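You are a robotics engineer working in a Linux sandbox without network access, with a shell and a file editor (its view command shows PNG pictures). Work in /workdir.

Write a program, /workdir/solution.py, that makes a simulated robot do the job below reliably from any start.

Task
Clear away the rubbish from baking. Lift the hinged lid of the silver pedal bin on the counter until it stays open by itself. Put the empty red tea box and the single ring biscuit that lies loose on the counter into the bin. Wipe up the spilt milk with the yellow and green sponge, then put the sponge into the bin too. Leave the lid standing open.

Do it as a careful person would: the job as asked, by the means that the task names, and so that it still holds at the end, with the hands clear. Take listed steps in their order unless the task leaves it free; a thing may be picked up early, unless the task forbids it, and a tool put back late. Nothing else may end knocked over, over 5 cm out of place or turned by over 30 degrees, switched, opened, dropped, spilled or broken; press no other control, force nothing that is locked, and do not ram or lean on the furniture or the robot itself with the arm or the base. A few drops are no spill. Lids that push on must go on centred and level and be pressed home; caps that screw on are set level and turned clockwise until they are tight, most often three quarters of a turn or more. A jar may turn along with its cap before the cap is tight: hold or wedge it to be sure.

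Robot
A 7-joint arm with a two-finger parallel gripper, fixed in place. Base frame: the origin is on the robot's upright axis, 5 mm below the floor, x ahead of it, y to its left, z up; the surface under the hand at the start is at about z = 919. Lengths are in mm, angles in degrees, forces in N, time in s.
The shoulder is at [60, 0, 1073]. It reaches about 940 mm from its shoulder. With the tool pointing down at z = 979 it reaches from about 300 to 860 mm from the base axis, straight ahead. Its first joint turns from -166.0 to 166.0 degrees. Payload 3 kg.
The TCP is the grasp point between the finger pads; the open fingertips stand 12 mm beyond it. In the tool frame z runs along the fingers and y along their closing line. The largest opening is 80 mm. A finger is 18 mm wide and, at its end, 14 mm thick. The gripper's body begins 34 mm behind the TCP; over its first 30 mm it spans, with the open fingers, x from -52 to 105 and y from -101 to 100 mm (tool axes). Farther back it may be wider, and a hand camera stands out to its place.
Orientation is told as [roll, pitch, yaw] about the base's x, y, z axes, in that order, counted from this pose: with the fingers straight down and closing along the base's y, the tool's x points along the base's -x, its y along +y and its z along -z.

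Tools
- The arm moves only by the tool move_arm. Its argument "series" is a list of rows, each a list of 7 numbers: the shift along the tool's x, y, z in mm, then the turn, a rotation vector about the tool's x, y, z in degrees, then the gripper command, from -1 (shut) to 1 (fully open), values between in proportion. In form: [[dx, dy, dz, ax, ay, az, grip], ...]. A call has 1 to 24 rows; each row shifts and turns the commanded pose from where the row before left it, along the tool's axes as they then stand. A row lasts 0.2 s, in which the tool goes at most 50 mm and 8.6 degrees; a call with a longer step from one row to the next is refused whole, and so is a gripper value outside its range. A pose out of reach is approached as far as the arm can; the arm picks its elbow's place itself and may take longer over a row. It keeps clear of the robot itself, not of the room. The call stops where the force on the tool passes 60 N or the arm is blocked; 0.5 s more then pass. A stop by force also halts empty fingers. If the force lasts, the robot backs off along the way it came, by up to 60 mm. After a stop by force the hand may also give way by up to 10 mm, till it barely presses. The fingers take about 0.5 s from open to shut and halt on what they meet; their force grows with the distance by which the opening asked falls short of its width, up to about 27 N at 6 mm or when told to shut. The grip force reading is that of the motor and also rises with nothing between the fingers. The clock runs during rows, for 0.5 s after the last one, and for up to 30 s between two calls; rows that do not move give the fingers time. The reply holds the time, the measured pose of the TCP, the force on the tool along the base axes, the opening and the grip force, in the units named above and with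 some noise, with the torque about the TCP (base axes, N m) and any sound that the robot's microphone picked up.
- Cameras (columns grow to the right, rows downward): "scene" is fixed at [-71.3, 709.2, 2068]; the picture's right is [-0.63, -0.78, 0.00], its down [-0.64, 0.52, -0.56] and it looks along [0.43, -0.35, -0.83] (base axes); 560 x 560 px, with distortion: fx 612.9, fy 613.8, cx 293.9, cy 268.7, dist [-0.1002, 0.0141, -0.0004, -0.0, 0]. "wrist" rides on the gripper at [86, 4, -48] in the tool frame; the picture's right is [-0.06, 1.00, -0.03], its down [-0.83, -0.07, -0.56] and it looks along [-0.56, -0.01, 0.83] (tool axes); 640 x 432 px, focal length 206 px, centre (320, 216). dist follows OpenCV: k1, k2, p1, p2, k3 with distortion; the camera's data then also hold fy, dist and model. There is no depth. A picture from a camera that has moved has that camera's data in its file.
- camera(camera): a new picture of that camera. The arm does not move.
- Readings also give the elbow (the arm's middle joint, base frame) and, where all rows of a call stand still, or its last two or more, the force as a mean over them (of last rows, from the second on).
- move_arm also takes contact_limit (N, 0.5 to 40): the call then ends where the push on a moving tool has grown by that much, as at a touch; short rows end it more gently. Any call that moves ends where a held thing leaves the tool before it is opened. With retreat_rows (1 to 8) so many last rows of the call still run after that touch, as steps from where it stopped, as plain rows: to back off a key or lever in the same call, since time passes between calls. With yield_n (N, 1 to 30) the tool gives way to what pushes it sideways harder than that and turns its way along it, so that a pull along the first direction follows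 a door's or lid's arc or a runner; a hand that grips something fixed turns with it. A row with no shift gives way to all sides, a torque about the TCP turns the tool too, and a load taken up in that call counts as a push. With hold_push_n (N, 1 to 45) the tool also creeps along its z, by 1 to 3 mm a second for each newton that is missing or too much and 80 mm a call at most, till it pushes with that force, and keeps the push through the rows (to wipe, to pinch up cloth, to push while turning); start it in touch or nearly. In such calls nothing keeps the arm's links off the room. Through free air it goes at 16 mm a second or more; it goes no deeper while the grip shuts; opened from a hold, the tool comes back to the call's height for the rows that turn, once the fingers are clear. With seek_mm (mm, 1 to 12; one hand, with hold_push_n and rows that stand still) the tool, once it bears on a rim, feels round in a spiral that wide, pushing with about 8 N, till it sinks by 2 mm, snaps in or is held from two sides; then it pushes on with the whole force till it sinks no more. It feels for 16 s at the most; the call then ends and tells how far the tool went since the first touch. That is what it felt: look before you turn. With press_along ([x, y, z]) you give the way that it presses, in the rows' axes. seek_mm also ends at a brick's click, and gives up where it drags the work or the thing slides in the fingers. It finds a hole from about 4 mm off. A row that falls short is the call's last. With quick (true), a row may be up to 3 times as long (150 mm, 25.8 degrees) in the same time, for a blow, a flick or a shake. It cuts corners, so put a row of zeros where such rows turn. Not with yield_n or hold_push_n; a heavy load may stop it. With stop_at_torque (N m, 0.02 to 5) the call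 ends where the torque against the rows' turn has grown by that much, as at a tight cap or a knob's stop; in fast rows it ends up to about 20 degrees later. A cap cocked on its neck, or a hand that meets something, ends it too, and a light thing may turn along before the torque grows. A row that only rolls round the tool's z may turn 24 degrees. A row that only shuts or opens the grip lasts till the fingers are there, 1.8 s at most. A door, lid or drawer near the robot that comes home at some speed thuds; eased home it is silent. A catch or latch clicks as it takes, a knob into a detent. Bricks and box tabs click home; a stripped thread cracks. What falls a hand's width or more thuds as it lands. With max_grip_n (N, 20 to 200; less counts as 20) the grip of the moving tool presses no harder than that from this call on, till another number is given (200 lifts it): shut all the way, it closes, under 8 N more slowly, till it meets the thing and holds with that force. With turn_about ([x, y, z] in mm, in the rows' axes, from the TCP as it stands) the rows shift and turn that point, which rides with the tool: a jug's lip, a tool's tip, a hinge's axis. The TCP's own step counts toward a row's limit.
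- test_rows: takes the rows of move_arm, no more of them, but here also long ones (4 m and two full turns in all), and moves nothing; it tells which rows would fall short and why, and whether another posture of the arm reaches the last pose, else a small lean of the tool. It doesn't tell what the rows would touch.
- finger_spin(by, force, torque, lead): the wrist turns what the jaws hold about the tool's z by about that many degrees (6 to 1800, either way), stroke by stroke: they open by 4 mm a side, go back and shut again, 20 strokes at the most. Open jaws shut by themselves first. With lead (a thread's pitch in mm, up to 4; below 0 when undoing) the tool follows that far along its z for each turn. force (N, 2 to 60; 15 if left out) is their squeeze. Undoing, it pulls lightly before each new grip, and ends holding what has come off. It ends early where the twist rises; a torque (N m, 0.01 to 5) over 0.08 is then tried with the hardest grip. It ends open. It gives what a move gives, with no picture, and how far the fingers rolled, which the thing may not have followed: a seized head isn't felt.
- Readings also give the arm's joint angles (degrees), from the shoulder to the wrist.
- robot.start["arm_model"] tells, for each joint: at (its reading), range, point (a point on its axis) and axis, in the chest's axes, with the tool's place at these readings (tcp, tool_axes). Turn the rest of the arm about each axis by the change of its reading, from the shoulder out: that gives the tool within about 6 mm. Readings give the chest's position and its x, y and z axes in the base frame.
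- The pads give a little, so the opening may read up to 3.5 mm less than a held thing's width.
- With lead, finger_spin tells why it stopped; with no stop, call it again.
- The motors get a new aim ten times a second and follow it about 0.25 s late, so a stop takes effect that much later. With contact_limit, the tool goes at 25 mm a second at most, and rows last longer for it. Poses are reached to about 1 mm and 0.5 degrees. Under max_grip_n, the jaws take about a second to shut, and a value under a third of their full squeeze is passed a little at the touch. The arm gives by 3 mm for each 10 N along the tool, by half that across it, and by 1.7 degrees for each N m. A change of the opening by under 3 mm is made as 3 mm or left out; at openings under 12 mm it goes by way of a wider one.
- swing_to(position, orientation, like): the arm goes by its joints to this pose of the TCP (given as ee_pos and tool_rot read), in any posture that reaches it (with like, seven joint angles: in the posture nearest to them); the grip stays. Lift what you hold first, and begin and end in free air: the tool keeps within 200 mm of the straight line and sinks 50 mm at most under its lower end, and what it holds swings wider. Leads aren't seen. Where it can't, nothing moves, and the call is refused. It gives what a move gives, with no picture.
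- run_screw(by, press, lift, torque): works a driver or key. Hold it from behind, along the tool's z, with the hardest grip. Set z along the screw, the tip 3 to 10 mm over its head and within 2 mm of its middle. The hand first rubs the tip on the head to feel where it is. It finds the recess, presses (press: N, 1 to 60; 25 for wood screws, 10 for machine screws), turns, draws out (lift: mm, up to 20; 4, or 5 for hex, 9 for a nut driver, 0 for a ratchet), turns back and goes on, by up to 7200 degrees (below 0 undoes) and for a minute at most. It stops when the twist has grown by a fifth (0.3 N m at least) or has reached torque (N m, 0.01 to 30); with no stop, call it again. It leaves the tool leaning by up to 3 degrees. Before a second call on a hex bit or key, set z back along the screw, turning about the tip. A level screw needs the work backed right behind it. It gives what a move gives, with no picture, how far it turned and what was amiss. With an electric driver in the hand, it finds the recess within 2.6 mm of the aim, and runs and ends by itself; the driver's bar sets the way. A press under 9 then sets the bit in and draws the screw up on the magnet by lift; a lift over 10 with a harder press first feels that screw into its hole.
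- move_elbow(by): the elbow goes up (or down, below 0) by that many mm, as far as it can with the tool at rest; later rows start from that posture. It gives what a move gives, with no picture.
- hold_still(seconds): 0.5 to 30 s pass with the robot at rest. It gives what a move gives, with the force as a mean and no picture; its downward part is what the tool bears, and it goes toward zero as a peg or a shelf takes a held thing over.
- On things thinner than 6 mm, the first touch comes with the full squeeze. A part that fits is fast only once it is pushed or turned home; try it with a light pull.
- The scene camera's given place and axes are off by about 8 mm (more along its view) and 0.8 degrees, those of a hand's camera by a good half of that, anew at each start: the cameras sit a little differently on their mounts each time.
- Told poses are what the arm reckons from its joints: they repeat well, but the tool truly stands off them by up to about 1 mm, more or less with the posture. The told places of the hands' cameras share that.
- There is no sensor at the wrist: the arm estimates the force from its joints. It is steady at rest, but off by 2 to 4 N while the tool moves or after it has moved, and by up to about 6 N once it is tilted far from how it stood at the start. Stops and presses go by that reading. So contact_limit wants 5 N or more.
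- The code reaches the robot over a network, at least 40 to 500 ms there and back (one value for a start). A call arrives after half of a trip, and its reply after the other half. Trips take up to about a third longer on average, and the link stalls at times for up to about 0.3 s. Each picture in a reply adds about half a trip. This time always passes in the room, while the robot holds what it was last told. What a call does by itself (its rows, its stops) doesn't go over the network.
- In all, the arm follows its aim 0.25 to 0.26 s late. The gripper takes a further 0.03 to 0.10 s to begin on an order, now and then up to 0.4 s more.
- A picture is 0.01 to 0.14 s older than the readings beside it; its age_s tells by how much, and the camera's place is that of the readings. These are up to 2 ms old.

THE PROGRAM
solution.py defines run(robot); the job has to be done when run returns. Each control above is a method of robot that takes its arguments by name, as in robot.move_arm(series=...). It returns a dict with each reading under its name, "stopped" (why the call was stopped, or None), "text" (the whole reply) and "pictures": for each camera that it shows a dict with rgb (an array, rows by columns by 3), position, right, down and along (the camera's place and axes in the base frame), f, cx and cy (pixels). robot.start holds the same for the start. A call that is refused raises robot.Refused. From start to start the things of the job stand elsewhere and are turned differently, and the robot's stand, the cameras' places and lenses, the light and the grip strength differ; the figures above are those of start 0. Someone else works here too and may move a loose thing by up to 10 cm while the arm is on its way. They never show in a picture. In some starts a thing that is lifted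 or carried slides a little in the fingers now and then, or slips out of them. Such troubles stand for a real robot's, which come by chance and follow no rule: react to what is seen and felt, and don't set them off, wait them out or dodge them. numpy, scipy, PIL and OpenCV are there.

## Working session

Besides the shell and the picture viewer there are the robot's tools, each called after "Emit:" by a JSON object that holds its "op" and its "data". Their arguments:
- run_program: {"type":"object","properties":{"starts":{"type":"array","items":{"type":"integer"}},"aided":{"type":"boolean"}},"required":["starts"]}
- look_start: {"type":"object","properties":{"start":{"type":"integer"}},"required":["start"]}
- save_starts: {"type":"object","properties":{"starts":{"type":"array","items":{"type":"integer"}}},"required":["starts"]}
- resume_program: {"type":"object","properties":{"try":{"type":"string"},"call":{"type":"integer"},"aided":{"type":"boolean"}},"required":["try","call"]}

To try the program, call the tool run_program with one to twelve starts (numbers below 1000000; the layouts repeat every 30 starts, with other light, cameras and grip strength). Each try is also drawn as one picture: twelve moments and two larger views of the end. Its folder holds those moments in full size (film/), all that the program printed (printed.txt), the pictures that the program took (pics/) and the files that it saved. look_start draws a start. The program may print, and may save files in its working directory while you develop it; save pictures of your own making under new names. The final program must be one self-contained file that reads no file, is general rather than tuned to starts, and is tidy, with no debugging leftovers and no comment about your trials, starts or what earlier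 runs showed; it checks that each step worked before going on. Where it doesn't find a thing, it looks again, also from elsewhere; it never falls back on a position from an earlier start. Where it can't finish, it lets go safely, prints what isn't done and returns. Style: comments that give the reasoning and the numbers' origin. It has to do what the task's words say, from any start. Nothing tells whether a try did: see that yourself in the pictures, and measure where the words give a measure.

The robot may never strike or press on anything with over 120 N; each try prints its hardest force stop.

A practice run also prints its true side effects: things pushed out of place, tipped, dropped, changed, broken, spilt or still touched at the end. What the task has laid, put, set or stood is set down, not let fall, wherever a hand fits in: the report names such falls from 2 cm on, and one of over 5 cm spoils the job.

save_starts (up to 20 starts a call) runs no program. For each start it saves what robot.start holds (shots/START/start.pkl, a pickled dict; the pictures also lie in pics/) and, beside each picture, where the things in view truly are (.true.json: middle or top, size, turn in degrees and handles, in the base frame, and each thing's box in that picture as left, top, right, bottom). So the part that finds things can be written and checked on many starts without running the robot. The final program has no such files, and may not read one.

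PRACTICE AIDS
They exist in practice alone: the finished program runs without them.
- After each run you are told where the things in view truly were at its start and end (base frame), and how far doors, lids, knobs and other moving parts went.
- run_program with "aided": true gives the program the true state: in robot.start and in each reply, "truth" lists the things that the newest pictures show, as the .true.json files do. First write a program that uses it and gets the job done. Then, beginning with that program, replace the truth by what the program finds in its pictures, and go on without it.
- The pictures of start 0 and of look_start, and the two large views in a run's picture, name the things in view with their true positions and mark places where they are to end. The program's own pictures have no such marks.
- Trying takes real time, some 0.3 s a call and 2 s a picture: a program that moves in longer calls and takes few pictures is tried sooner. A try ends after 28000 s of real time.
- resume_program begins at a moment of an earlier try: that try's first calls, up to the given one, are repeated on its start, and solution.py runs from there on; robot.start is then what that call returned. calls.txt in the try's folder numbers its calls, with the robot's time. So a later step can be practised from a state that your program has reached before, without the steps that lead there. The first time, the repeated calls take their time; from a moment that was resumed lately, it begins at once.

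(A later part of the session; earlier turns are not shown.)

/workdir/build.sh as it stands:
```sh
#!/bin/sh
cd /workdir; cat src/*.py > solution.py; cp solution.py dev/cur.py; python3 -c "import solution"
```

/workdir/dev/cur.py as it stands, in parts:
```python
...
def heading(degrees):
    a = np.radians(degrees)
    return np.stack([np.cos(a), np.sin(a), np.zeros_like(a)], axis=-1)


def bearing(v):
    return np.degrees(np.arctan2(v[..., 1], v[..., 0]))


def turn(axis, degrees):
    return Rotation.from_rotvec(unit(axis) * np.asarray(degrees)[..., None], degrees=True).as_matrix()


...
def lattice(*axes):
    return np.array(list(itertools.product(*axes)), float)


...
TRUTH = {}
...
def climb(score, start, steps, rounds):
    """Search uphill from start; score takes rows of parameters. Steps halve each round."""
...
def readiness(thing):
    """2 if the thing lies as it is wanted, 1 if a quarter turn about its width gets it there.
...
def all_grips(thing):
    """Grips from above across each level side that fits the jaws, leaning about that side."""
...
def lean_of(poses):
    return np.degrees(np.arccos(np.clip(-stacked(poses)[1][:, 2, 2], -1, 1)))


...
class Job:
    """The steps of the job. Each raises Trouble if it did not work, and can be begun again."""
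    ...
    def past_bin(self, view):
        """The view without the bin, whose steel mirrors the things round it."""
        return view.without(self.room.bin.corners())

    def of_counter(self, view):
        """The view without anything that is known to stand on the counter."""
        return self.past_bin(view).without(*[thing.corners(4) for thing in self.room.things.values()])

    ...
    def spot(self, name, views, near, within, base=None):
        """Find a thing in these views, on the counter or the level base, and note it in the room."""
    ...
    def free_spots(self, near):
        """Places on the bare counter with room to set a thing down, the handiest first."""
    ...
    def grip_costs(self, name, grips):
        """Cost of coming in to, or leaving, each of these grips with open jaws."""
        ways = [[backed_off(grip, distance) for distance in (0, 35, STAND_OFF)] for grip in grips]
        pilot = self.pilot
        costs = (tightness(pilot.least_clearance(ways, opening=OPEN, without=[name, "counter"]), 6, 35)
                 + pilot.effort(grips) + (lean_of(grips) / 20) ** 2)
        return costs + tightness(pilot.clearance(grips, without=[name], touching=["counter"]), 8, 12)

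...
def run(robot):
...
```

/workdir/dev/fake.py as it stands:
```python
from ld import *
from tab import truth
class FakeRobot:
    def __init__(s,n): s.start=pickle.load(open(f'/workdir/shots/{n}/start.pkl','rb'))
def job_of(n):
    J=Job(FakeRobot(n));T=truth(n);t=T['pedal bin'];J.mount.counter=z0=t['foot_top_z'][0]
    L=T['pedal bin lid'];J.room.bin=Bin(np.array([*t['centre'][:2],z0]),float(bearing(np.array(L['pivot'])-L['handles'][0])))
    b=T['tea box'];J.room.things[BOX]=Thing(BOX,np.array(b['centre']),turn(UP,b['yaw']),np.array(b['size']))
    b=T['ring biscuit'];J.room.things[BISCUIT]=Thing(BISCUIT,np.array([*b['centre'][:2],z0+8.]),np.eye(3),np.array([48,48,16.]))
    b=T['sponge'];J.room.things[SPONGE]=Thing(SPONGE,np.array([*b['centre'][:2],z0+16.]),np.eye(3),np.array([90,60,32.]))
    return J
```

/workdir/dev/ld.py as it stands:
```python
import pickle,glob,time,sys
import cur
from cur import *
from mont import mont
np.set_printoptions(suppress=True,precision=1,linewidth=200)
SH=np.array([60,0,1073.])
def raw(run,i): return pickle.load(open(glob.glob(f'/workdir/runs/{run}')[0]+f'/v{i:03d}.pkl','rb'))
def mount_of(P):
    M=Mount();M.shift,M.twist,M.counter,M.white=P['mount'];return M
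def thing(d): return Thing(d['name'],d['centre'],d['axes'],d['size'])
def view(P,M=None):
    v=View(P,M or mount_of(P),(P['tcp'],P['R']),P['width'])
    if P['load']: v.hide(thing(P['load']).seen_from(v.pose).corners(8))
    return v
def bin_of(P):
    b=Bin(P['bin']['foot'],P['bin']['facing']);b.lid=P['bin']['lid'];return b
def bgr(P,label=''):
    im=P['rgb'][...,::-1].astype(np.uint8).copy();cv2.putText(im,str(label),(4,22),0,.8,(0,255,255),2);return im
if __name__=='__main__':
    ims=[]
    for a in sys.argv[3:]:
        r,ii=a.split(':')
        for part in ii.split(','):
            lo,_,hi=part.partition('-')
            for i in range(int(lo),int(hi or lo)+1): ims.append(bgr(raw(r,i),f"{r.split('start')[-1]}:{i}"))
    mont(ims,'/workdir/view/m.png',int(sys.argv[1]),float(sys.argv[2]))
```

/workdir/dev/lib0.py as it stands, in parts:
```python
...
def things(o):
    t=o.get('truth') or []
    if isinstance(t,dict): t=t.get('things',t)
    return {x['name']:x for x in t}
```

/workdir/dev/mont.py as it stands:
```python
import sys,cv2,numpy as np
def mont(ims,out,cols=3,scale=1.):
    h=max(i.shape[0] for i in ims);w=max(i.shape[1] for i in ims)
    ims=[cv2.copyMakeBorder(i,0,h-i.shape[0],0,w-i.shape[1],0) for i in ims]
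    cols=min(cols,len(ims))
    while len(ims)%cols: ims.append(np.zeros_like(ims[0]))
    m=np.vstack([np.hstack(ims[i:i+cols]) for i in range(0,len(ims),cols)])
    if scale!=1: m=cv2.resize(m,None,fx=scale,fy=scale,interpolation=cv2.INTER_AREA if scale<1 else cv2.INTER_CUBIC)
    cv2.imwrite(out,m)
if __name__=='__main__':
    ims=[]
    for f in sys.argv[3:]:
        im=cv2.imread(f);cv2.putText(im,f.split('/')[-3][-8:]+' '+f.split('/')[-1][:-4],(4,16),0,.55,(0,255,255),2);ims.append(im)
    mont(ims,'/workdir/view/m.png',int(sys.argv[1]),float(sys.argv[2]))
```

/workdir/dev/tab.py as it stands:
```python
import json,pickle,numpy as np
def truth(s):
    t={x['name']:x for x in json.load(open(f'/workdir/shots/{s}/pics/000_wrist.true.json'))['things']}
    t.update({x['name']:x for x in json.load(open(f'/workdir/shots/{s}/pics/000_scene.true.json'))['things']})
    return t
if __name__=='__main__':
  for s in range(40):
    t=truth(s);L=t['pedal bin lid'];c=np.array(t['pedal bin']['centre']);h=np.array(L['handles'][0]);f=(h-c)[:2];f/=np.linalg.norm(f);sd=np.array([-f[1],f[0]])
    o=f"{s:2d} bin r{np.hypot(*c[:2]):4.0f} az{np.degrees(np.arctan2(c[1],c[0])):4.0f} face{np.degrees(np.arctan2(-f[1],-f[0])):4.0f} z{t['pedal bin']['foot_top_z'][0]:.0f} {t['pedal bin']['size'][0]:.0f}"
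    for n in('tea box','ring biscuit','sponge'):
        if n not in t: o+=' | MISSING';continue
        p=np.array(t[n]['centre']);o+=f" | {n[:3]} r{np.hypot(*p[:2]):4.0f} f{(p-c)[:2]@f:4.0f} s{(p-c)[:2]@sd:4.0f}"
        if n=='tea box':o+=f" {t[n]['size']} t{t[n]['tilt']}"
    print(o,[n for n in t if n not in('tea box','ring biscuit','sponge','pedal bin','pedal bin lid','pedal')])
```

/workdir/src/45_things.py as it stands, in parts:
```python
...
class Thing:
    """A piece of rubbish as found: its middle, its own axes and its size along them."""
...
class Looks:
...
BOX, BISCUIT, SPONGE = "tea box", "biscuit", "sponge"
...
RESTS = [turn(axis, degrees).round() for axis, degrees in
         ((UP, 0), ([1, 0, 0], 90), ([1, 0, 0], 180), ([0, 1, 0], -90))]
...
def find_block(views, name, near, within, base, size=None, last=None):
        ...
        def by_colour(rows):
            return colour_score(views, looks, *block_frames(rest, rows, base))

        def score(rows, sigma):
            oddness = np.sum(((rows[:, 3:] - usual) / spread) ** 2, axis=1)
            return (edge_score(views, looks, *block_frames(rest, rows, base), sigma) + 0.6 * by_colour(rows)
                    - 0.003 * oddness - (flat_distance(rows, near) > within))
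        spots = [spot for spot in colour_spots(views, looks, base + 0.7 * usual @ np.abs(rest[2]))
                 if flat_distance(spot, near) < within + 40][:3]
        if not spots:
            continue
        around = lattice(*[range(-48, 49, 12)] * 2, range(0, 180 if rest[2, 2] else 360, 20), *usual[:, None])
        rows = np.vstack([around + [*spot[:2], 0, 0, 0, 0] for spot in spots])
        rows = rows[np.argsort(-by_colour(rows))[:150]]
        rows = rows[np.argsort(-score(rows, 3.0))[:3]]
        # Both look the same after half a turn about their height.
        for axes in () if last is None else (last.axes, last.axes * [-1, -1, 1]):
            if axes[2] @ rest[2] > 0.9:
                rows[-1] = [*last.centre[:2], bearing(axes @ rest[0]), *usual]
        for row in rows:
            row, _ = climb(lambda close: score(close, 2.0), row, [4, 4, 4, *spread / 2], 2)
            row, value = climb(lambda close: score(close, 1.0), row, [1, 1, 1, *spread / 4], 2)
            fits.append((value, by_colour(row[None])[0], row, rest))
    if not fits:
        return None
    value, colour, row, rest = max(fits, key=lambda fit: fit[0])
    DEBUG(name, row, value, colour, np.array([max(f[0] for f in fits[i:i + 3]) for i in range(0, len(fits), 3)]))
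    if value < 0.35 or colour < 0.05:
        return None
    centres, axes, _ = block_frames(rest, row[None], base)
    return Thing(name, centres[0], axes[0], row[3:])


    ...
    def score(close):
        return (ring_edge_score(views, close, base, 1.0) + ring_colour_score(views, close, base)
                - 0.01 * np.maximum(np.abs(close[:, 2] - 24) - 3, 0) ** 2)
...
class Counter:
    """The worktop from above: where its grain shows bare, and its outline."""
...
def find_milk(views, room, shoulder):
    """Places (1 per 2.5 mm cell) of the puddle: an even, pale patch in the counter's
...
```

Emit:
{"op": "run_program", "data": {"starts": [0], "aided": true}}

```text
start 0: the program ran to its end; ended at 151 s after 58 calls; force stops 0; side effects: sponge was laid on the spill, not wiped over it; picture: runs/021_start0/film.png
truly, at the start (base frame, mm): pedal bin lid middle [335.0, 554.0, 1282.0], turned to -0.0 degrees (shut 0.0, open 94.0); ring biscuit middle [559.0, 159.0, 926.0], turned 114.0 degrees; pedal bin middle [335.0, 554.0, 1092.0], turned -27.0 degrees; tea box middle [819.0, 157.0, 957.0], turned 119.0 degrees; sponge middle [512.0, -10.0, 936.0]
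truly, at the end (base frame, mm): pedal bin lid middle [398.0, 679.0, 1394.0], turned to 90.2 degrees (shut 0.0, open 94.0); ring biscuit middle [559.0, 159.0, 926.0], turned 114.0 degrees; pedal bin middle [335.0, 554.0, 1092.0], turned -27.0 degrees; tea box middle [819.0, 157.0, 957.0], turned 119.0 degrees; sponge middle [512.0, -10.0, 936.0]; small prep bowl middle [681.0, 377.0, 965.0], turned -24.0 degrees; glass mixing bowl middle [676.0, 379.0, 970.0], turned -24.0 degrees; deep prep bowl middle [682.0, 377.0, 960.0], turned -24.0 degrees; wire whisk middle [953.0, 444.0, 949.0], turned -58.0 degrees; plastic chopping board middle [1071.0, 322.0, 925.0], turned -42.0 degrees
truly, parts that move: pedal bin lid turns from 0 (shut) to 94 (open) degrees: -0 at the start, -0 to 90.2 on the way, 90.2 at the end; pedal turns from 0 (shut) to 6 (open) degrees: -0 at the start, -0 to -0 on the way, -0 at the end
g [559.9, 157.5, 23.5] [1.31, 0.07, 0.11, 0.08]
  # ERR biscuit [0.9, -1.5, 0.98] [-11.0, -11.0, -1.02] 2 0
  # milk [412.16, 249.28, 918.99] 6956.25 0.91 -0.43 0.01
  # mount [-3.25, -0.27, -1.31] [-0.35, 0.35, -0.12] 918.99
done: look round
  # time 55.4 30.32
  # view 11 77.5 [29.0, -26.5, 20.6, 89.8, 13.7, 95.0, -10.7]
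  # mouth 156.33 133.0
  # bin [335.52, 554.12] 0.4 0.29
  # ERR bin [0.52, 0.12, -0.01] 0.05
  # mouth 156.67 133.0
  # lid way 90 11.4
  # view 12 112.2 [40.9, -24.8, 13.9, 90.0, 8.6, 93.8, -6.8]
  # mouth 22.0 115.0
  # lid 92.0 0.46 [0.07, 0.15, 0.24, 0.28, 0.41, 0.43, 0.38]
  # bin [334.9, 554.12] 0.58 0.24
  # ERR bin [-0.1, 0.12, -0.01] 0.61
  # mouth 22.0 115.0
  # lid 88.0 0.45 [0.07, 0.15, 0.25, 0.31, 0.44, 0.41, 0.31]
done: open the lid
  # time 112.2 30.93
  # view 13 116.8 [13.6, 25.1, -2.7, 66.2, 1.3, 79.9, -0.9]
  # tea box [814.11, 156.69, 119.5, 133.67, 63.17, 79.67] 0.62 0.22 [0.62, 0.44, 0.41, 0.32]
  # ERR tea box [-4.89, -0.31, 1.83] [3.67, 2.17, 3.67] 2 0
  # plan -273.62 [0.0, 0.0] [738.73, 59.57, 974.66]
  # view 14 121.3 [9.7, 43.7, 10.0, 57.1, -7.4, 79.7, -101.5]
  # ERR tea box none; true [819.0, 157.0, 957.0]
  trouble: it is no longer seen
  # view 15 126.2 [14.5, 25.2, -4.5, 66.0, 2.4, 80.2, -1.3]
  # tea box [812.98, 156.31, 119.5, 134.0, 62.33, 80.83] 0.6 0.23 [0.6, 0.44, 0.4, 0.32]
  # ERR tea box [-6.02, -0.69, 2.41] [4.0, 1.33, 4.83] 2 0
  # plan -273.77 [0.0, 0.0] [738.9, 59.57, 975.83]
  # view 16 130.8 [8.6, 43.0, 11.4, 58.3, -8.0, 79.1, -101.2]
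  # ERR tea box none; true [819.0, 157.0, 957.0]
  trouble: it is no longer seen
  # view 17 135.7 [13.8, 24.4, -3.2, 67.2, 1.4, 79.2, -0.9]
  # tea box [812.98, 156.31, -60.5, 133.67, 62.5, 80.67] 0.62 0.21 [0.62, 0.44, 0.42, 0.34]
  # ERR tea box [-6.02, -0.69, 2.33] [3.67, 1.5, 4.67] 2 0
  # plan -274.07 [0.0, 0.0] [738.73, 59.57, 975.66]
  # view 18 140.2 [9.6, 43.2, 9.7, 57.9, -6.8, 79.7, -101.6]
  # ERR tea box none; true [819.0, 157.0, 957.0]
  trouble: it is no longer seen
  # view 19 145.1 [14.9, 24.6, -4.8, 66.9, 2.2, 79.5, -1.2]
  # tea box [813.98, 156.31, 119.5, 134.33, 63.5, 79.83] 0.62 0.21 [0.62, 0.43, 0.41, 0.32]
  # ERR tea box [-5.02, -0.69, 1.91] [4.33, 2.5, 3.83] 2 0
  # plan -273.6 [0.0, 0.0] [739.06, 59.57, 974.83]
  # view 20 149.8 [8.8, 43.2, 11.2, 58.3, -7.8, 79.0, -101.4]
  # ERR tea box none; true [819.0, 157.0, 957.0]
  trouble: it is no longer seen
NOT DONE: put the tea box into the bin: it is no longer seen
  # time 151.0 34.01
```

```bash
cd /workdir/dev && head -14 ../runs/021_start0/printed.txt; python3 ld.py 3 0.7 021_start0:7-14
```

```text
  # view 1 6.3 [-22.3, -12.2, -27.8, 73.8, -8.7, 128.8, -9.0]
  # view 2 9.2 [-13.7, 11.9, -19.9, 45.8, 0.3, 134.5, -18.1]
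  # view 3 12.1 [3.3, -10.9, -4.2, 74.7, 2.5, 127.5, 15.6]
  # view 4 15.4 [19.6, 10.9, 11.4, 46.9, 1.7, 134.0, 17.2]
  # view 5 18.8 [32.4, -12.0, 23.2, 74.5, 0.9, 127.8, -20.0]
  # view 6 22.5 [58.6, 13.7, 46.0, 46.8, -14.0, 134.7, -8.8]
  # bin [334.4, 553.75] 0.38 0.28
  # bowl [674.52, 376.62, 130.25] 0.41
  # tea box [819.61, 157.69, 123.0, 132.0, 59.0, 74.0] 0.55 0.23 [0.55, 0.37, 0.42, 0.22]
  # ERR tea box [0.61, 0.69, -1.06] [2.0, -2.0, -2.0] 2 0
  # sponge [511.85, -10.48, 147.0, 93.0, 63.0, 31.38] 0.97 0.76 [0.97, 0.22, 0.13, 0.26]
  # ERR sponge [-0.15, -0.48, -1.37]  2 None
  # ring [559.4, 157.0, 23.75] [1.35, 0.1, 0.08, 0.14]
  # ERR biscuit [0.4, -2.0, 1.02] [-10.5, -10.5, -0.85] 2 0
```

View /workdir/view/m.png

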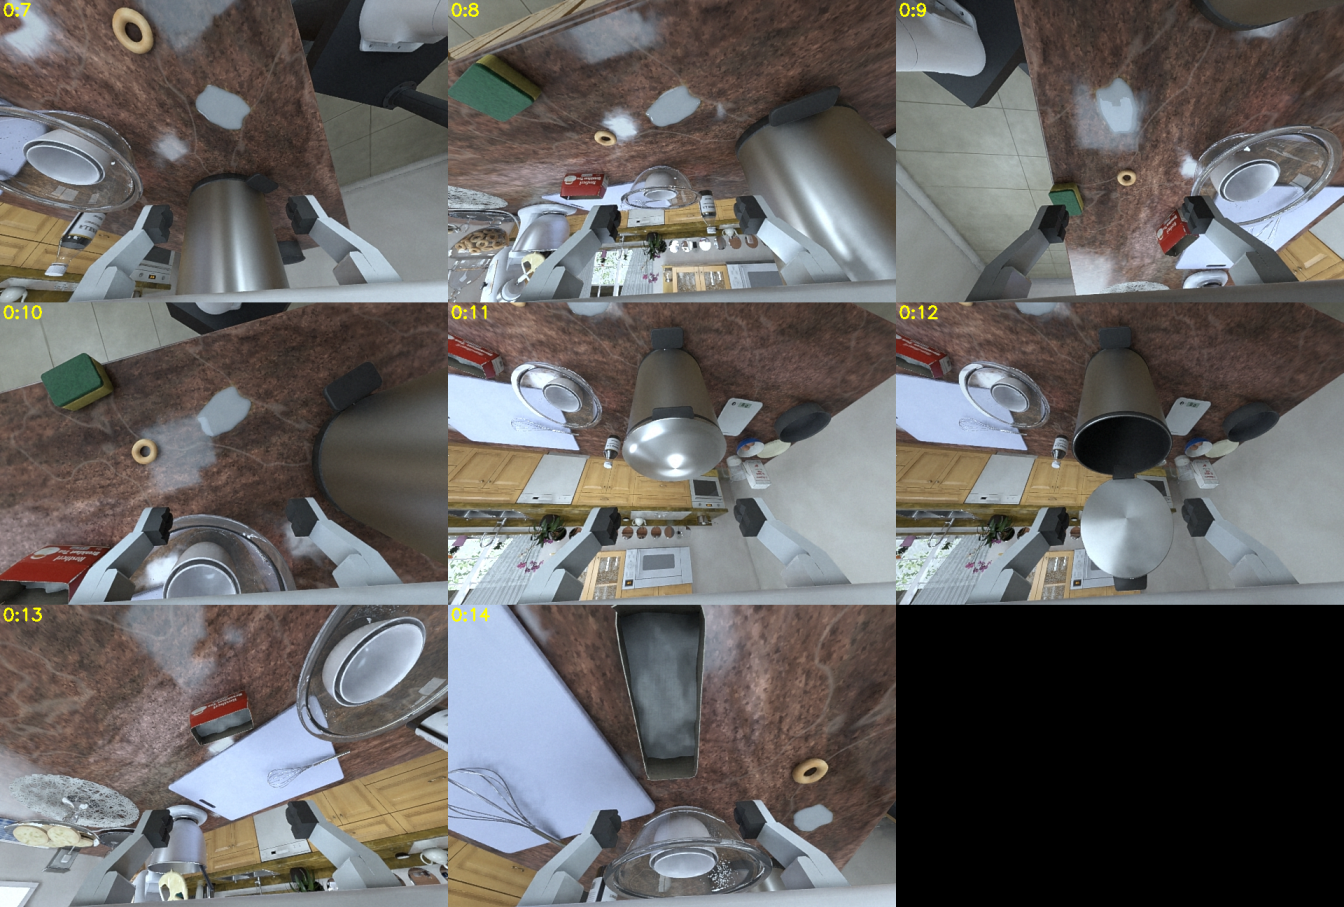

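```bash
cd /workdir && python3 - <<'E'
s=open('src/45_things.py').read()
i=s.index("        if not spots:\n            continue");j=s.index("            row, _ = climb(lambda close: score(close, 2.0)")
s=s[:i]+'''        starts = []
        if spots:
            around = lattice(*[range(-48, 49, 12)] * 2, range(0, 180 if rest[2, 2] else 360, 20), *usual[:, None])
            rows = np.vstack([around + [*spot[:2], 0, 0, 0, 0] for spot in spots])
            rows = rows[np.argsort(-by_colour(rows))[:150]]
            starts += list(rows[np.argsort(-score(rows, 3.0))[:3]])
        # From straight above, the open box shows no red: also start from where it
        # was last. Either block looks the same after half a turn about its height.
        if last is not None:
            starts += [[*last.centre[:2], bearing(axes @ rest[0]), *usual]
                       for axes in (last.axes, last.axes * [-1, -1, 1]) if axes[2] @ rest[2] > 0.9][:1]
        for row in starts:
'''+s[j:]
s=s.replace("np.array([max(f[0] for f in fits[i:i + 3]) for i in range(0, len(fits), 3)])","np.array([max([0] + [f[0] for f in fits if f[3] is r]) for r in RESTS])")
open('src/45_things.py','w').write(s)
E
./build.sh; cd dev; cat >> fake.py <<'E'
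def job_at(run,i):
    n=int(run.split('start')[1]);J=Job(FakeRobot(n%30));P=raw(run,i);m=J.mount;m.shift,m.twist,m.counter,m.white=P['mount']
    J.room.bin=bin_of(P);J.room.things={k:thing(v) for k,v in P['things'].items()}
    V=[J.past_bin(view(raw(run,k),m)) for k in range(1,11)];J.views=V
    J.room.counter=Counter(V,J.shoulder+350*heading(15.))
    for l in open(glob.glob(f'/workdir/runs/{run}')[0]+'/printed.txt'):
        if '# bowl' in l: J.room.bowl=np.array(eval(l[l.index('['):l.index(']')+1]))
    J.milk=find_milk([J.of_counter(v) for v in V],J.room,J.shoulder)
    a=J.arm;a.place,a.axes=a.pose=P['tcp'],P['R'];a.width=P['width'];J.pilot.load=P['load'] and thing(P['load']);J.sizes={k:v.size for k,v in J.room.things.items()}
    cur.TRUTH.update(P['truth'])
    return J,P
E
cat > t11.py <<'E'
from fake import *
J,P=job_at('021_start0',14);t=J.room.things[BOX]
J.spot(BOX,[view(P)],t.centre,150)
G=all_grips(t);c=J.grip_costs(BOX,G);print(c,lean_of(G));print(J.free_spots(t.centre))
for k in np.argsort(c)[:4]:
  place,axes=G[k]
  for tip in(-90,90):
    ch=turn(axes[:,1],tip);print(k,tip,(ch@axes)[2,2],readiness(Thing(BOX,t.centre,ch@t.axes,t.size)))
E
python3 t11.py
```

```text
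  # milk [412.16, 249.28, 918.99] 6956.25 0.91 -0.43 0.01
  # tea box [818.11, 156.19, 119.5, 134.67, 65.17, 79.67] 0.69 0.2 [0.69, 0.0, 0.0, 0.0]
  # ERR tea box [-0.89, -0.81, 1.83] [4.67, 4.17, 3.67] 2 0
[ inf  inf  inf  inf  inf  inf  inf  inf  inf  inf 19.8  inf  inf  inf  inf  inf  inf  inf  inf  inf] [ 0. 15. 30. 45. 60.  0. 15. 30. 45. 60.  0. 15. 30. 45. 60.  0. 15. 30. 45. 60.]
[array([689.9,  60. , 919. ]), array([689.9, -30. , 919. ]), array([749.9, -90. , 919. ]), array([ 779.9, -180. ,  919. ]), array([779.9,   0. , 919. ]), array([ -0.1, 630. , 919. ])]
10 -90 -1.1102230246251565e-16 2
10 90 -1.1102230246251565e-16 2
0 -90 -1.1102230246251565e-16 2
0 90 -1.1102230246251565e-16 2
2 -90 0.4999999999999999 2
2 90 -0.5000000000000001 2
1 -90 0.25881904510252063 2
1 90 -0.25881904510252085 2
```

```bash
cd /workdir && ls && ls src dev && wc -l src/*.py && cat src/10_base.py src/15_debug.py src/20_arm.py
```

```text
build.sh
dev
pics
runs
shots
solution.py
src
start0
view
dev:
cal.pkl
count.txt
cur.py
fake.py
ld.py
lib0.py
mont.py
p_drop.py
p_tower.py
p_tower2.py
show.py
t1.py
t10.py
t11.py
t2.py
t3.py
t4.py
t5.py
t6.py
t7.py
t8.py
t9.py
tab.py

src:
10_base.py
15_debug.py
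20_arm.py
30_view.py
40_bin.py
45_things.py
50_pilot.py
60_grips.py
70_job.py
   94 src/10_base.py
   48 src/15_debug.py
  178 src/20_arm.py
  229 src/30_view.py
  149 src/40_bin.py
  346 src/45_things.py
  150 src/50_pilot.py
   62 src/60_grips.py
  474 src/70_job.py
 1730 total
import copy
import itertools
import time

import cv2
import numpy as np
from scipy import ndimage
from scipy.optimize import least_squares
from scipy.spatial.transform import Rotation

UP = np.array([0.0, 0.0, 1.0])
FLAT = np.array([1.0, 1.0, 0.0])
DOWN = np.diag([-1.0, 1.0, -1.0])   # the tool's axes at orientation [0, 0, 0]

# The robot, from its description.
NOMINAL_COUNTER = 919.0   # only a first guess: the height is measured
OPEN = 80.0               # widest opening
TIP = 12.0                # fingertips beyond the TCP
STAND_OFF = 75.0          # from here the hand comes straight in to a grip
SPONGE_SQUEEZED = 0.0

# The bin, measured in pictures; heights are above the counter.
BIN_RADIUS = 123.5        # over the dark ring at the rim, and the lid
BIN_WALL = 120.0
BIN_INSIDE = 115.0
BIN_RIM = 347.0
BIN_FLOOR = 24.0
HINGE = (126.0, 349.0)    # behind the middle, height
LID_TOP = 380.0
LID_STAYS = 76.0          # degrees from which the lid stands by itself
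TAB = (124.0, 145.0, 37.0, 353.0)     # from, to (before the middle), half width, top
PEDAL = (127.0, 175.0, 47.0, 44.0)


class Trouble(Exception):
    """A step did not work; the message tells what was seen or felt."""


class Slipped(Trouble):
    """The thing in the hand is no longer there."""


# ----------------------------------------------------------------- geometry

def unit(v):
    v = np.asarray(v, float)
    return v / np.maximum(np.linalg.norm(v, axis=-1, keepdims=True), 1e-9)


def dot(a, b):
    return np.sum(a * b, axis=-1)


def flat_distance(a, b):
    return np.linalg.norm(np.asarray(a)[..., :2] - np.asarray(b)[..., :2], axis=-1)


def heading(degrees):
    a = np.radians(degrees)
    return np.stack([np.cos(a), np.sin(a), np.zeros_like(a)], axis=-1)


def bearing(v):
    return np.degrees(np.arctan2(v[..., 1], v[..., 0]))


def turn(axis, degrees):
    return Rotation.from_rotvec(unit(axis) * np.asarray(degrees)[..., None], degrees=True).as_matrix()


def turn_between(a, b):
    """Rotation vector, in degrees about the axes of a, that takes a to b."""
    return Rotation.from_matrix(np.swapaxes(a, -1, -2) @ b).as_rotvec(degrees=True)


def angle_about(axis, a, b):
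    return np.degrees(np.arctan2(dot(axis, np.cross(a, b)), dot(a, b)))


def attitude(yaw, lean=0.0, toward=None):
    """Tool axes: fingers down at this yaw, their tips then swung toward a bearing."""
    toward = yaw if toward is None else toward
    return turn(heading(toward - 90.0), lean) @ turn(UP, yaw) @ DOWN


def lattice(*axes):
    return np.array(list(itertools.product(*axes)), float)


def box_distance(half, *offsets):
    """Distance from a box of these half sizes, given the offsets from its middle."""
    beyond = [np.abs(offset) - size for offset, size in zip(offsets, half)]
    return np.sqrt(sum(np.maximum(b, 0) ** 2 for b in beyond)) + np.minimum(np.max(beyond, axis=0), 0)

def DEBUG(*a):
    print('  #', *[np.round(x, 2).tolist() if isinstance(x, (np.ndarray, float, np.floating)) and np.asarray(x).dtype != np.float32 else (np.round(np.asarray(x, float), 2).tolist() if isinstance(x, (np.ndarray, np.floating)) else x) for x in a])



def DEBUG_REPLY(reply):
    extra = [l[:110] for l in reply['text'].split('\n')[9:] if not l.startswith(('chest', 'joints all', 'elbow'))]
    if extra:
        print('  !', reply['time'], reply['ee_pos'], reply['gripper_width'], extra)


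import pickle
TRUTH = {}
COUNT = [0]


def DEBUG_VIEW(pilot, reply, view):
    TRUTH.update({x['name']: x for x in reply.get('truth') or []})
    m = pilot.mount
    COUNT[0] += 1
    P = dict(reply['pictures']['wrist'])
    P.update(tcp=pilot.arm.place, R=pilot.arm.axes, width=pilot.arm.width, truth=dict(TRUTH), mount=(m.shift, m.twist, m.counter, m.white),
             load=pilot.load and vars(pilot.load), bin=pilot.room.bin and vars(pilot.room.bin), things={k: vars(v) for k, v in pilot.room.things.items()})
    pickle.dump(P, open(f'v{COUNT[0]:03d}.pkl', 'wb'))
    note = ''
    if pilot.load is not None:
        t = TRUTH.get({'biscuit': 'ring biscuit'}.get(pilot.load.name, pilot.load.name))
        if t:
            note = ('load off', ((np.array(t['centre']) - pilot.arm.place) @ pilot.arm.axes - pilot.load.centre).round(1).tolist(), t.get('tilt'), pilot.arm.width, pilot.arm.reply['grasp_force'])
    DEBUG(f'view {COUNT[0]}', pilot.arm.reply['time'], pilot.arm.reply['joint angles'], *note)


def DEBUG_LOOK(pilot):
    pilot.look()


def DEBUG_THING(name, thing):
    t = TRUTH.get({'biscuit': 'ring biscuit'}.get(name, name))
    if t:
        DEBUG('ERR', name, *(['none; true', t['centre']] if thing is None else [thing.centre - t['centre'], thing.size - t['size'] if 'size' in t else '', thing.upright, t.get('tilt')]))


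def DEBUG_BIN(b):
    t = TRUTH.get('pedal bin')
    if t:
        DEBUG('ERR bin', b.foot - [*t['centre'][:2], t['foot_top_z'][0]], (b.facing - t['yaw']) % 180 - 90)


# ------------------------------------------------------------------ the arm

class Body:
    """Reach and shape of the arm with its elbow on top, for many poses at once.

    The controller keeps the arm off itself but not off the room, so every way
    is first tried on this model.
    """

    def __init__(self, start):
        model = start["arm_model"]
        point, axis = np.array(model["point"]), np.array(model["axis"])
        self.shoulder = point[1] + start["chest position"]
        upper, fore = point[3] - point[1], point[4] - point[3]
        self.upper, self.fore = np.linalg.norm(upper), np.linalg.norm(fore)
        # Both links are cranked: they stand at an angle to their own axes.
        self.upper_crank = angle_about(axis[3], axis[2], upper)
        self.fore_crank = angle_about(axis[3], fore, axis[4])
        hand = np.array(model["tcp"]) - point[5]
        self.hand_length = hand @ axis[6]
        self.hand_offset = np.linalg.norm(hand - self.hand_length * axis[6])
        self.range = np.array(model["range"])
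        picture = start["pictures"]["wrist"]
        tcp, axes = pose_of(start)
        self.camera = axes.T @ (picture["position"] - tcp)
        # Balls (x, y, z, radius) in the tool frame: the palm, the flange with
        # its plug, the box on the palm's back, the camera and its stalk.
        self.hand = np.vstack([
            lattice([-8, 8], np.linspace(-89, 89, 9), [-46], [13]),
            lattice([-12, 12], np.linspace(-86, 86, 7), [-68, -90], [18]),
            lattice([0], [0], [-125, -165, -205, -245], [47]),
            [[0, -62, -122, 27], [-36, 0, -70, 24], [55, 0, -85, 18],
             [*(self.camera + [5, 0, -8]), 17]]])

    def _links(self, azimuth, lift, bend):
        """Elbow, wrist and forearm axis for angles of joints 1, 2 and 4."""
        def along(angle):
            angle = np.radians(angle)[:, None]
            return heading(azimuth) * np.sin(angle) + UP * np.cos(angle)
        elbow = self.shoulder + self.upper * along(lift + self.upper_crank)
        wrist = elbow + self.fore * along(lift + bend - self.fore_crank)
        return elbow, wrist, along(lift + bend)

    def solve(self, places, axes):
        """Joint angles for tool poses, and the reserve (mm or degrees) to their limits."""
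        pointing = axes[:, :, 2]
        flange = places - self.hand_length * pointing - self.shoulder
        forearm = unit(flange * FLAT) + UP * np.maximum(dot(pointing, unit(flange * FLAT)), 0)[:, None]
        # The wrist lies beside the tool's axis, on the side that the forearm
        # comes from; each depends on the other, so they are found in turns.
        for _ in range(10):
            side = unit(forearm - dot(forearm, pointing)[:, None] * pointing)
            wrist = flange - self.hand_offset * side
            span = np.linalg.norm(wrist, axis=1)
            cosine = (span ** 2 - self.upper ** 2 - self.fore ** 2) / (2 * self.upper * self.fore)
            fold = np.arccos(np.clip(cosine, -1, 1))
            rise = np.arctan2(self.fore * np.sin(fold), self.upper + self.fore * np.cos(fold))
            q1 = bearing(wrist)
            q2 = np.degrees(np.arccos(wrist[:, 2] / span) - rise) - self.upper_crank
            q4 = np.degrees(fold) + self.upper_crank + self.fore_crank
            forearm = unit(0.3 * forearm + self._links(q1, q2, q4)[2])
        pitch_axis = unit(np.cross(forearm, pointing))
        q5 = angle_about(forearm, heading(q1 + 90), pitch_axis)
        q6 = angle_about(pitch_axis, forearm, pointing)
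        middle = self.range[6].mean()
        q7 = (angle_about(pointing, pitch_axis, axes[:, :, 1]) - middle + 180) % 360 - 180 + middle
        q = np.stack([q1, q2, 0 * q1, q4, q5, q6, q7], axis=1)
        to_stop = np.minimum(q - self.range[:, 0], self.range[:, 1] - q)
        # Joint 4 is judged by the span instead: close to the base the arm
        # swings its elbow aside, down to a span of 185. A wrist straighter
        # than 12 degrees lets the elbow wander.
        reserve = np.min([np.delete(to_stop, 3, axis=1).min(axis=1) - 8, q6 - 12,
                          self.upper + self.fore - 6 - span, span - 185], axis=0)
        settled = np.abs(dot(pitch_axis, side)) < 0.02
        return q, np.where(settled, reserve, np.minimum(reserve, -1))

    def frames(self, q):
        """Tool places and axes, elbows, wrists and axes of joints 5 and 6."""
        def spin(v, axis, degrees):
            return Rotation.from_rotvec(axis * degrees[:, None], degrees=True).apply(v)
        elbow, wrist, forearm = self._links(q[:, 0], q[:, 1], q[:, 3])
        pitch_axis = spin(heading(q[:, 0] + 90), forearm, q[:, 4])
        pointing = spin(forearm, pitch_axis, q[:, 5])
        closing = spin(pitch_axis, pointing, q[:, 6])
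        places = wrist + self.hand_offset * np.cross(pointing, pitch_axis) + self.hand_length * pointing
        axes = np.stack([np.cross(closing, pointing), closing, pointing], axis=2)
        return places, axes, elbow, wrist, forearm, pitch_axis

    def balls(self, q):
        """Centres and radii of balls that cover elbow, forearm and hand."""
        places, axes, elbow, wrist, forearm, pitch_axis = self.frames(q)
        # (back from the wrist, out along joint 6, radius): the forearm passes
        # the wrist on one side and stands out 130 mm there.
        limb = np.array([[0, 0, 53], [0, 40, 54], [0, 82, 54], [50, 10, 50], [50, 70, 52],
                         [100, 10, 50], [100, 60, 52], [160, 35, 58], [220, 10, 60], [290, 0, 60]], float)
        on_limb = (wrist[:, None] - limb[:, :1] * forearm[:, None] + limb[:, 1:2] * pitch_axis[:, None])
        on_hand = places[:, None] + np.einsum("nij,mj->nmi", axes, self.hand[:, :3])
        return (np.concatenate([elbow[:, None], on_limb, on_hand], axis=1),
                np.concatenate([[105], limb[:, 2], self.hand[:, 3]]))


def pose_of(reply):
    axes = Rotation.from_euler("xyz", reply["tool_rot"], degrees=True).as_matrix() @ DOWN
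    return np.array(reply["ee_pos"], float), axes


def finger_balls(opening):
    """Balls over both fingers in the tool frame; they thicken toward the palm."""
    return np.array([[0, side * (opening / 2 + out), z, radius] for side in (-1, 1)
                     for out, z, radius in ((7, 2, 11), (12, -18, 14))], float)


def straight(start, goals, step, angle=8.0):
    """Poses along straight lines through the goals, at most step mm and angle apart."""
    poses = []
    place, axes = start
    for goal, goal_axes in goals:
        rotation = turn_between(axes, goal_axes)
        count = int(max(np.linalg.norm(goal - place) / step, np.linalg.norm(rotation) / angle)) + 1
        for share in np.arange(1, count + 1) / count:
            part = Rotation.from_rotvec(rotation * share, degrees=True).as_matrix()
            poses.append((place + (goal - place) * share, axes @ part))
        place, axes = goal, goal_axes
    return poses


def stacked(poses):
    return np.array([p for p, _ in poses], float), np.array([a for _, a in poses])


class Arm:
    """Moves the robot through absolute poses and keeps its latest readings."""

    def __init__(self, robot):
        self.robot = robot
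        self.opening = float(robot.start["gripper_width"])
        self._read(robot.start)

    def _read(self, reply):
        self.reply = reply
        self.place, self.axes = self.pose = pose_of(reply)
        self.width = reply["gripper_width"]

    def _send(self, rows, **options):
        grip = float(np.clip(2 * self.opening / OPEN - 1, -1, 1))
        self._read(self.robot.move_arm(series=[[*map(float, row), grip] for row in rows], **options))
        DEBUG_REPLY(self.reply)
        if "left the tool" in (self.reply["stopped"] or ""):
            raise Slipped("it slipped out of the fingers")

    def follow(self, goals, step=40.0, **options):
        """Go through the poses at step mm a row. False if stopped or short of them."""
        poses = [self.pose] + straight(self.pose, goals, step)
        rows = [[*axes.T @ (next_place - place), *turn_between(axes, next_axes)]
                for (place, axes), (next_place, next_axes) in zip(poses, poses[1:])]
        for first in range(0, len(rows), 24):
            self._send(rows[first:first + 24], **options)
            # A row out of reach is no stop: only the pose tells of it.
            aim, _ = poses[min(first + 24, len(rows))]
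            if self.reply["stopped"] or np.linalg.norm(self.place - aim) > 12:
                return False
        return True

    def move(self, goals, step=40.0, **options):
        if not self.follow(goals, step, **options):
            raise Trouble(f"the arm did not get there ({self.reply['stopped'] or 'out of reach'})")

    def jaws(self, opening):
        """Open or shut, with the gentlest grip that the jaws have."""
        self.opening = opening
        self._send([[0] * 6] * 2, max_grip_n=20)

    def raise_elbow(self, height):
        """Bring the elbow back on top, as the model has it; turning lets it drift aside."""
        missing = height - self.reply["elbow"][2]
        if missing > 3:
            self._read(self.robot.move_elbow(by=float(missing)))
```

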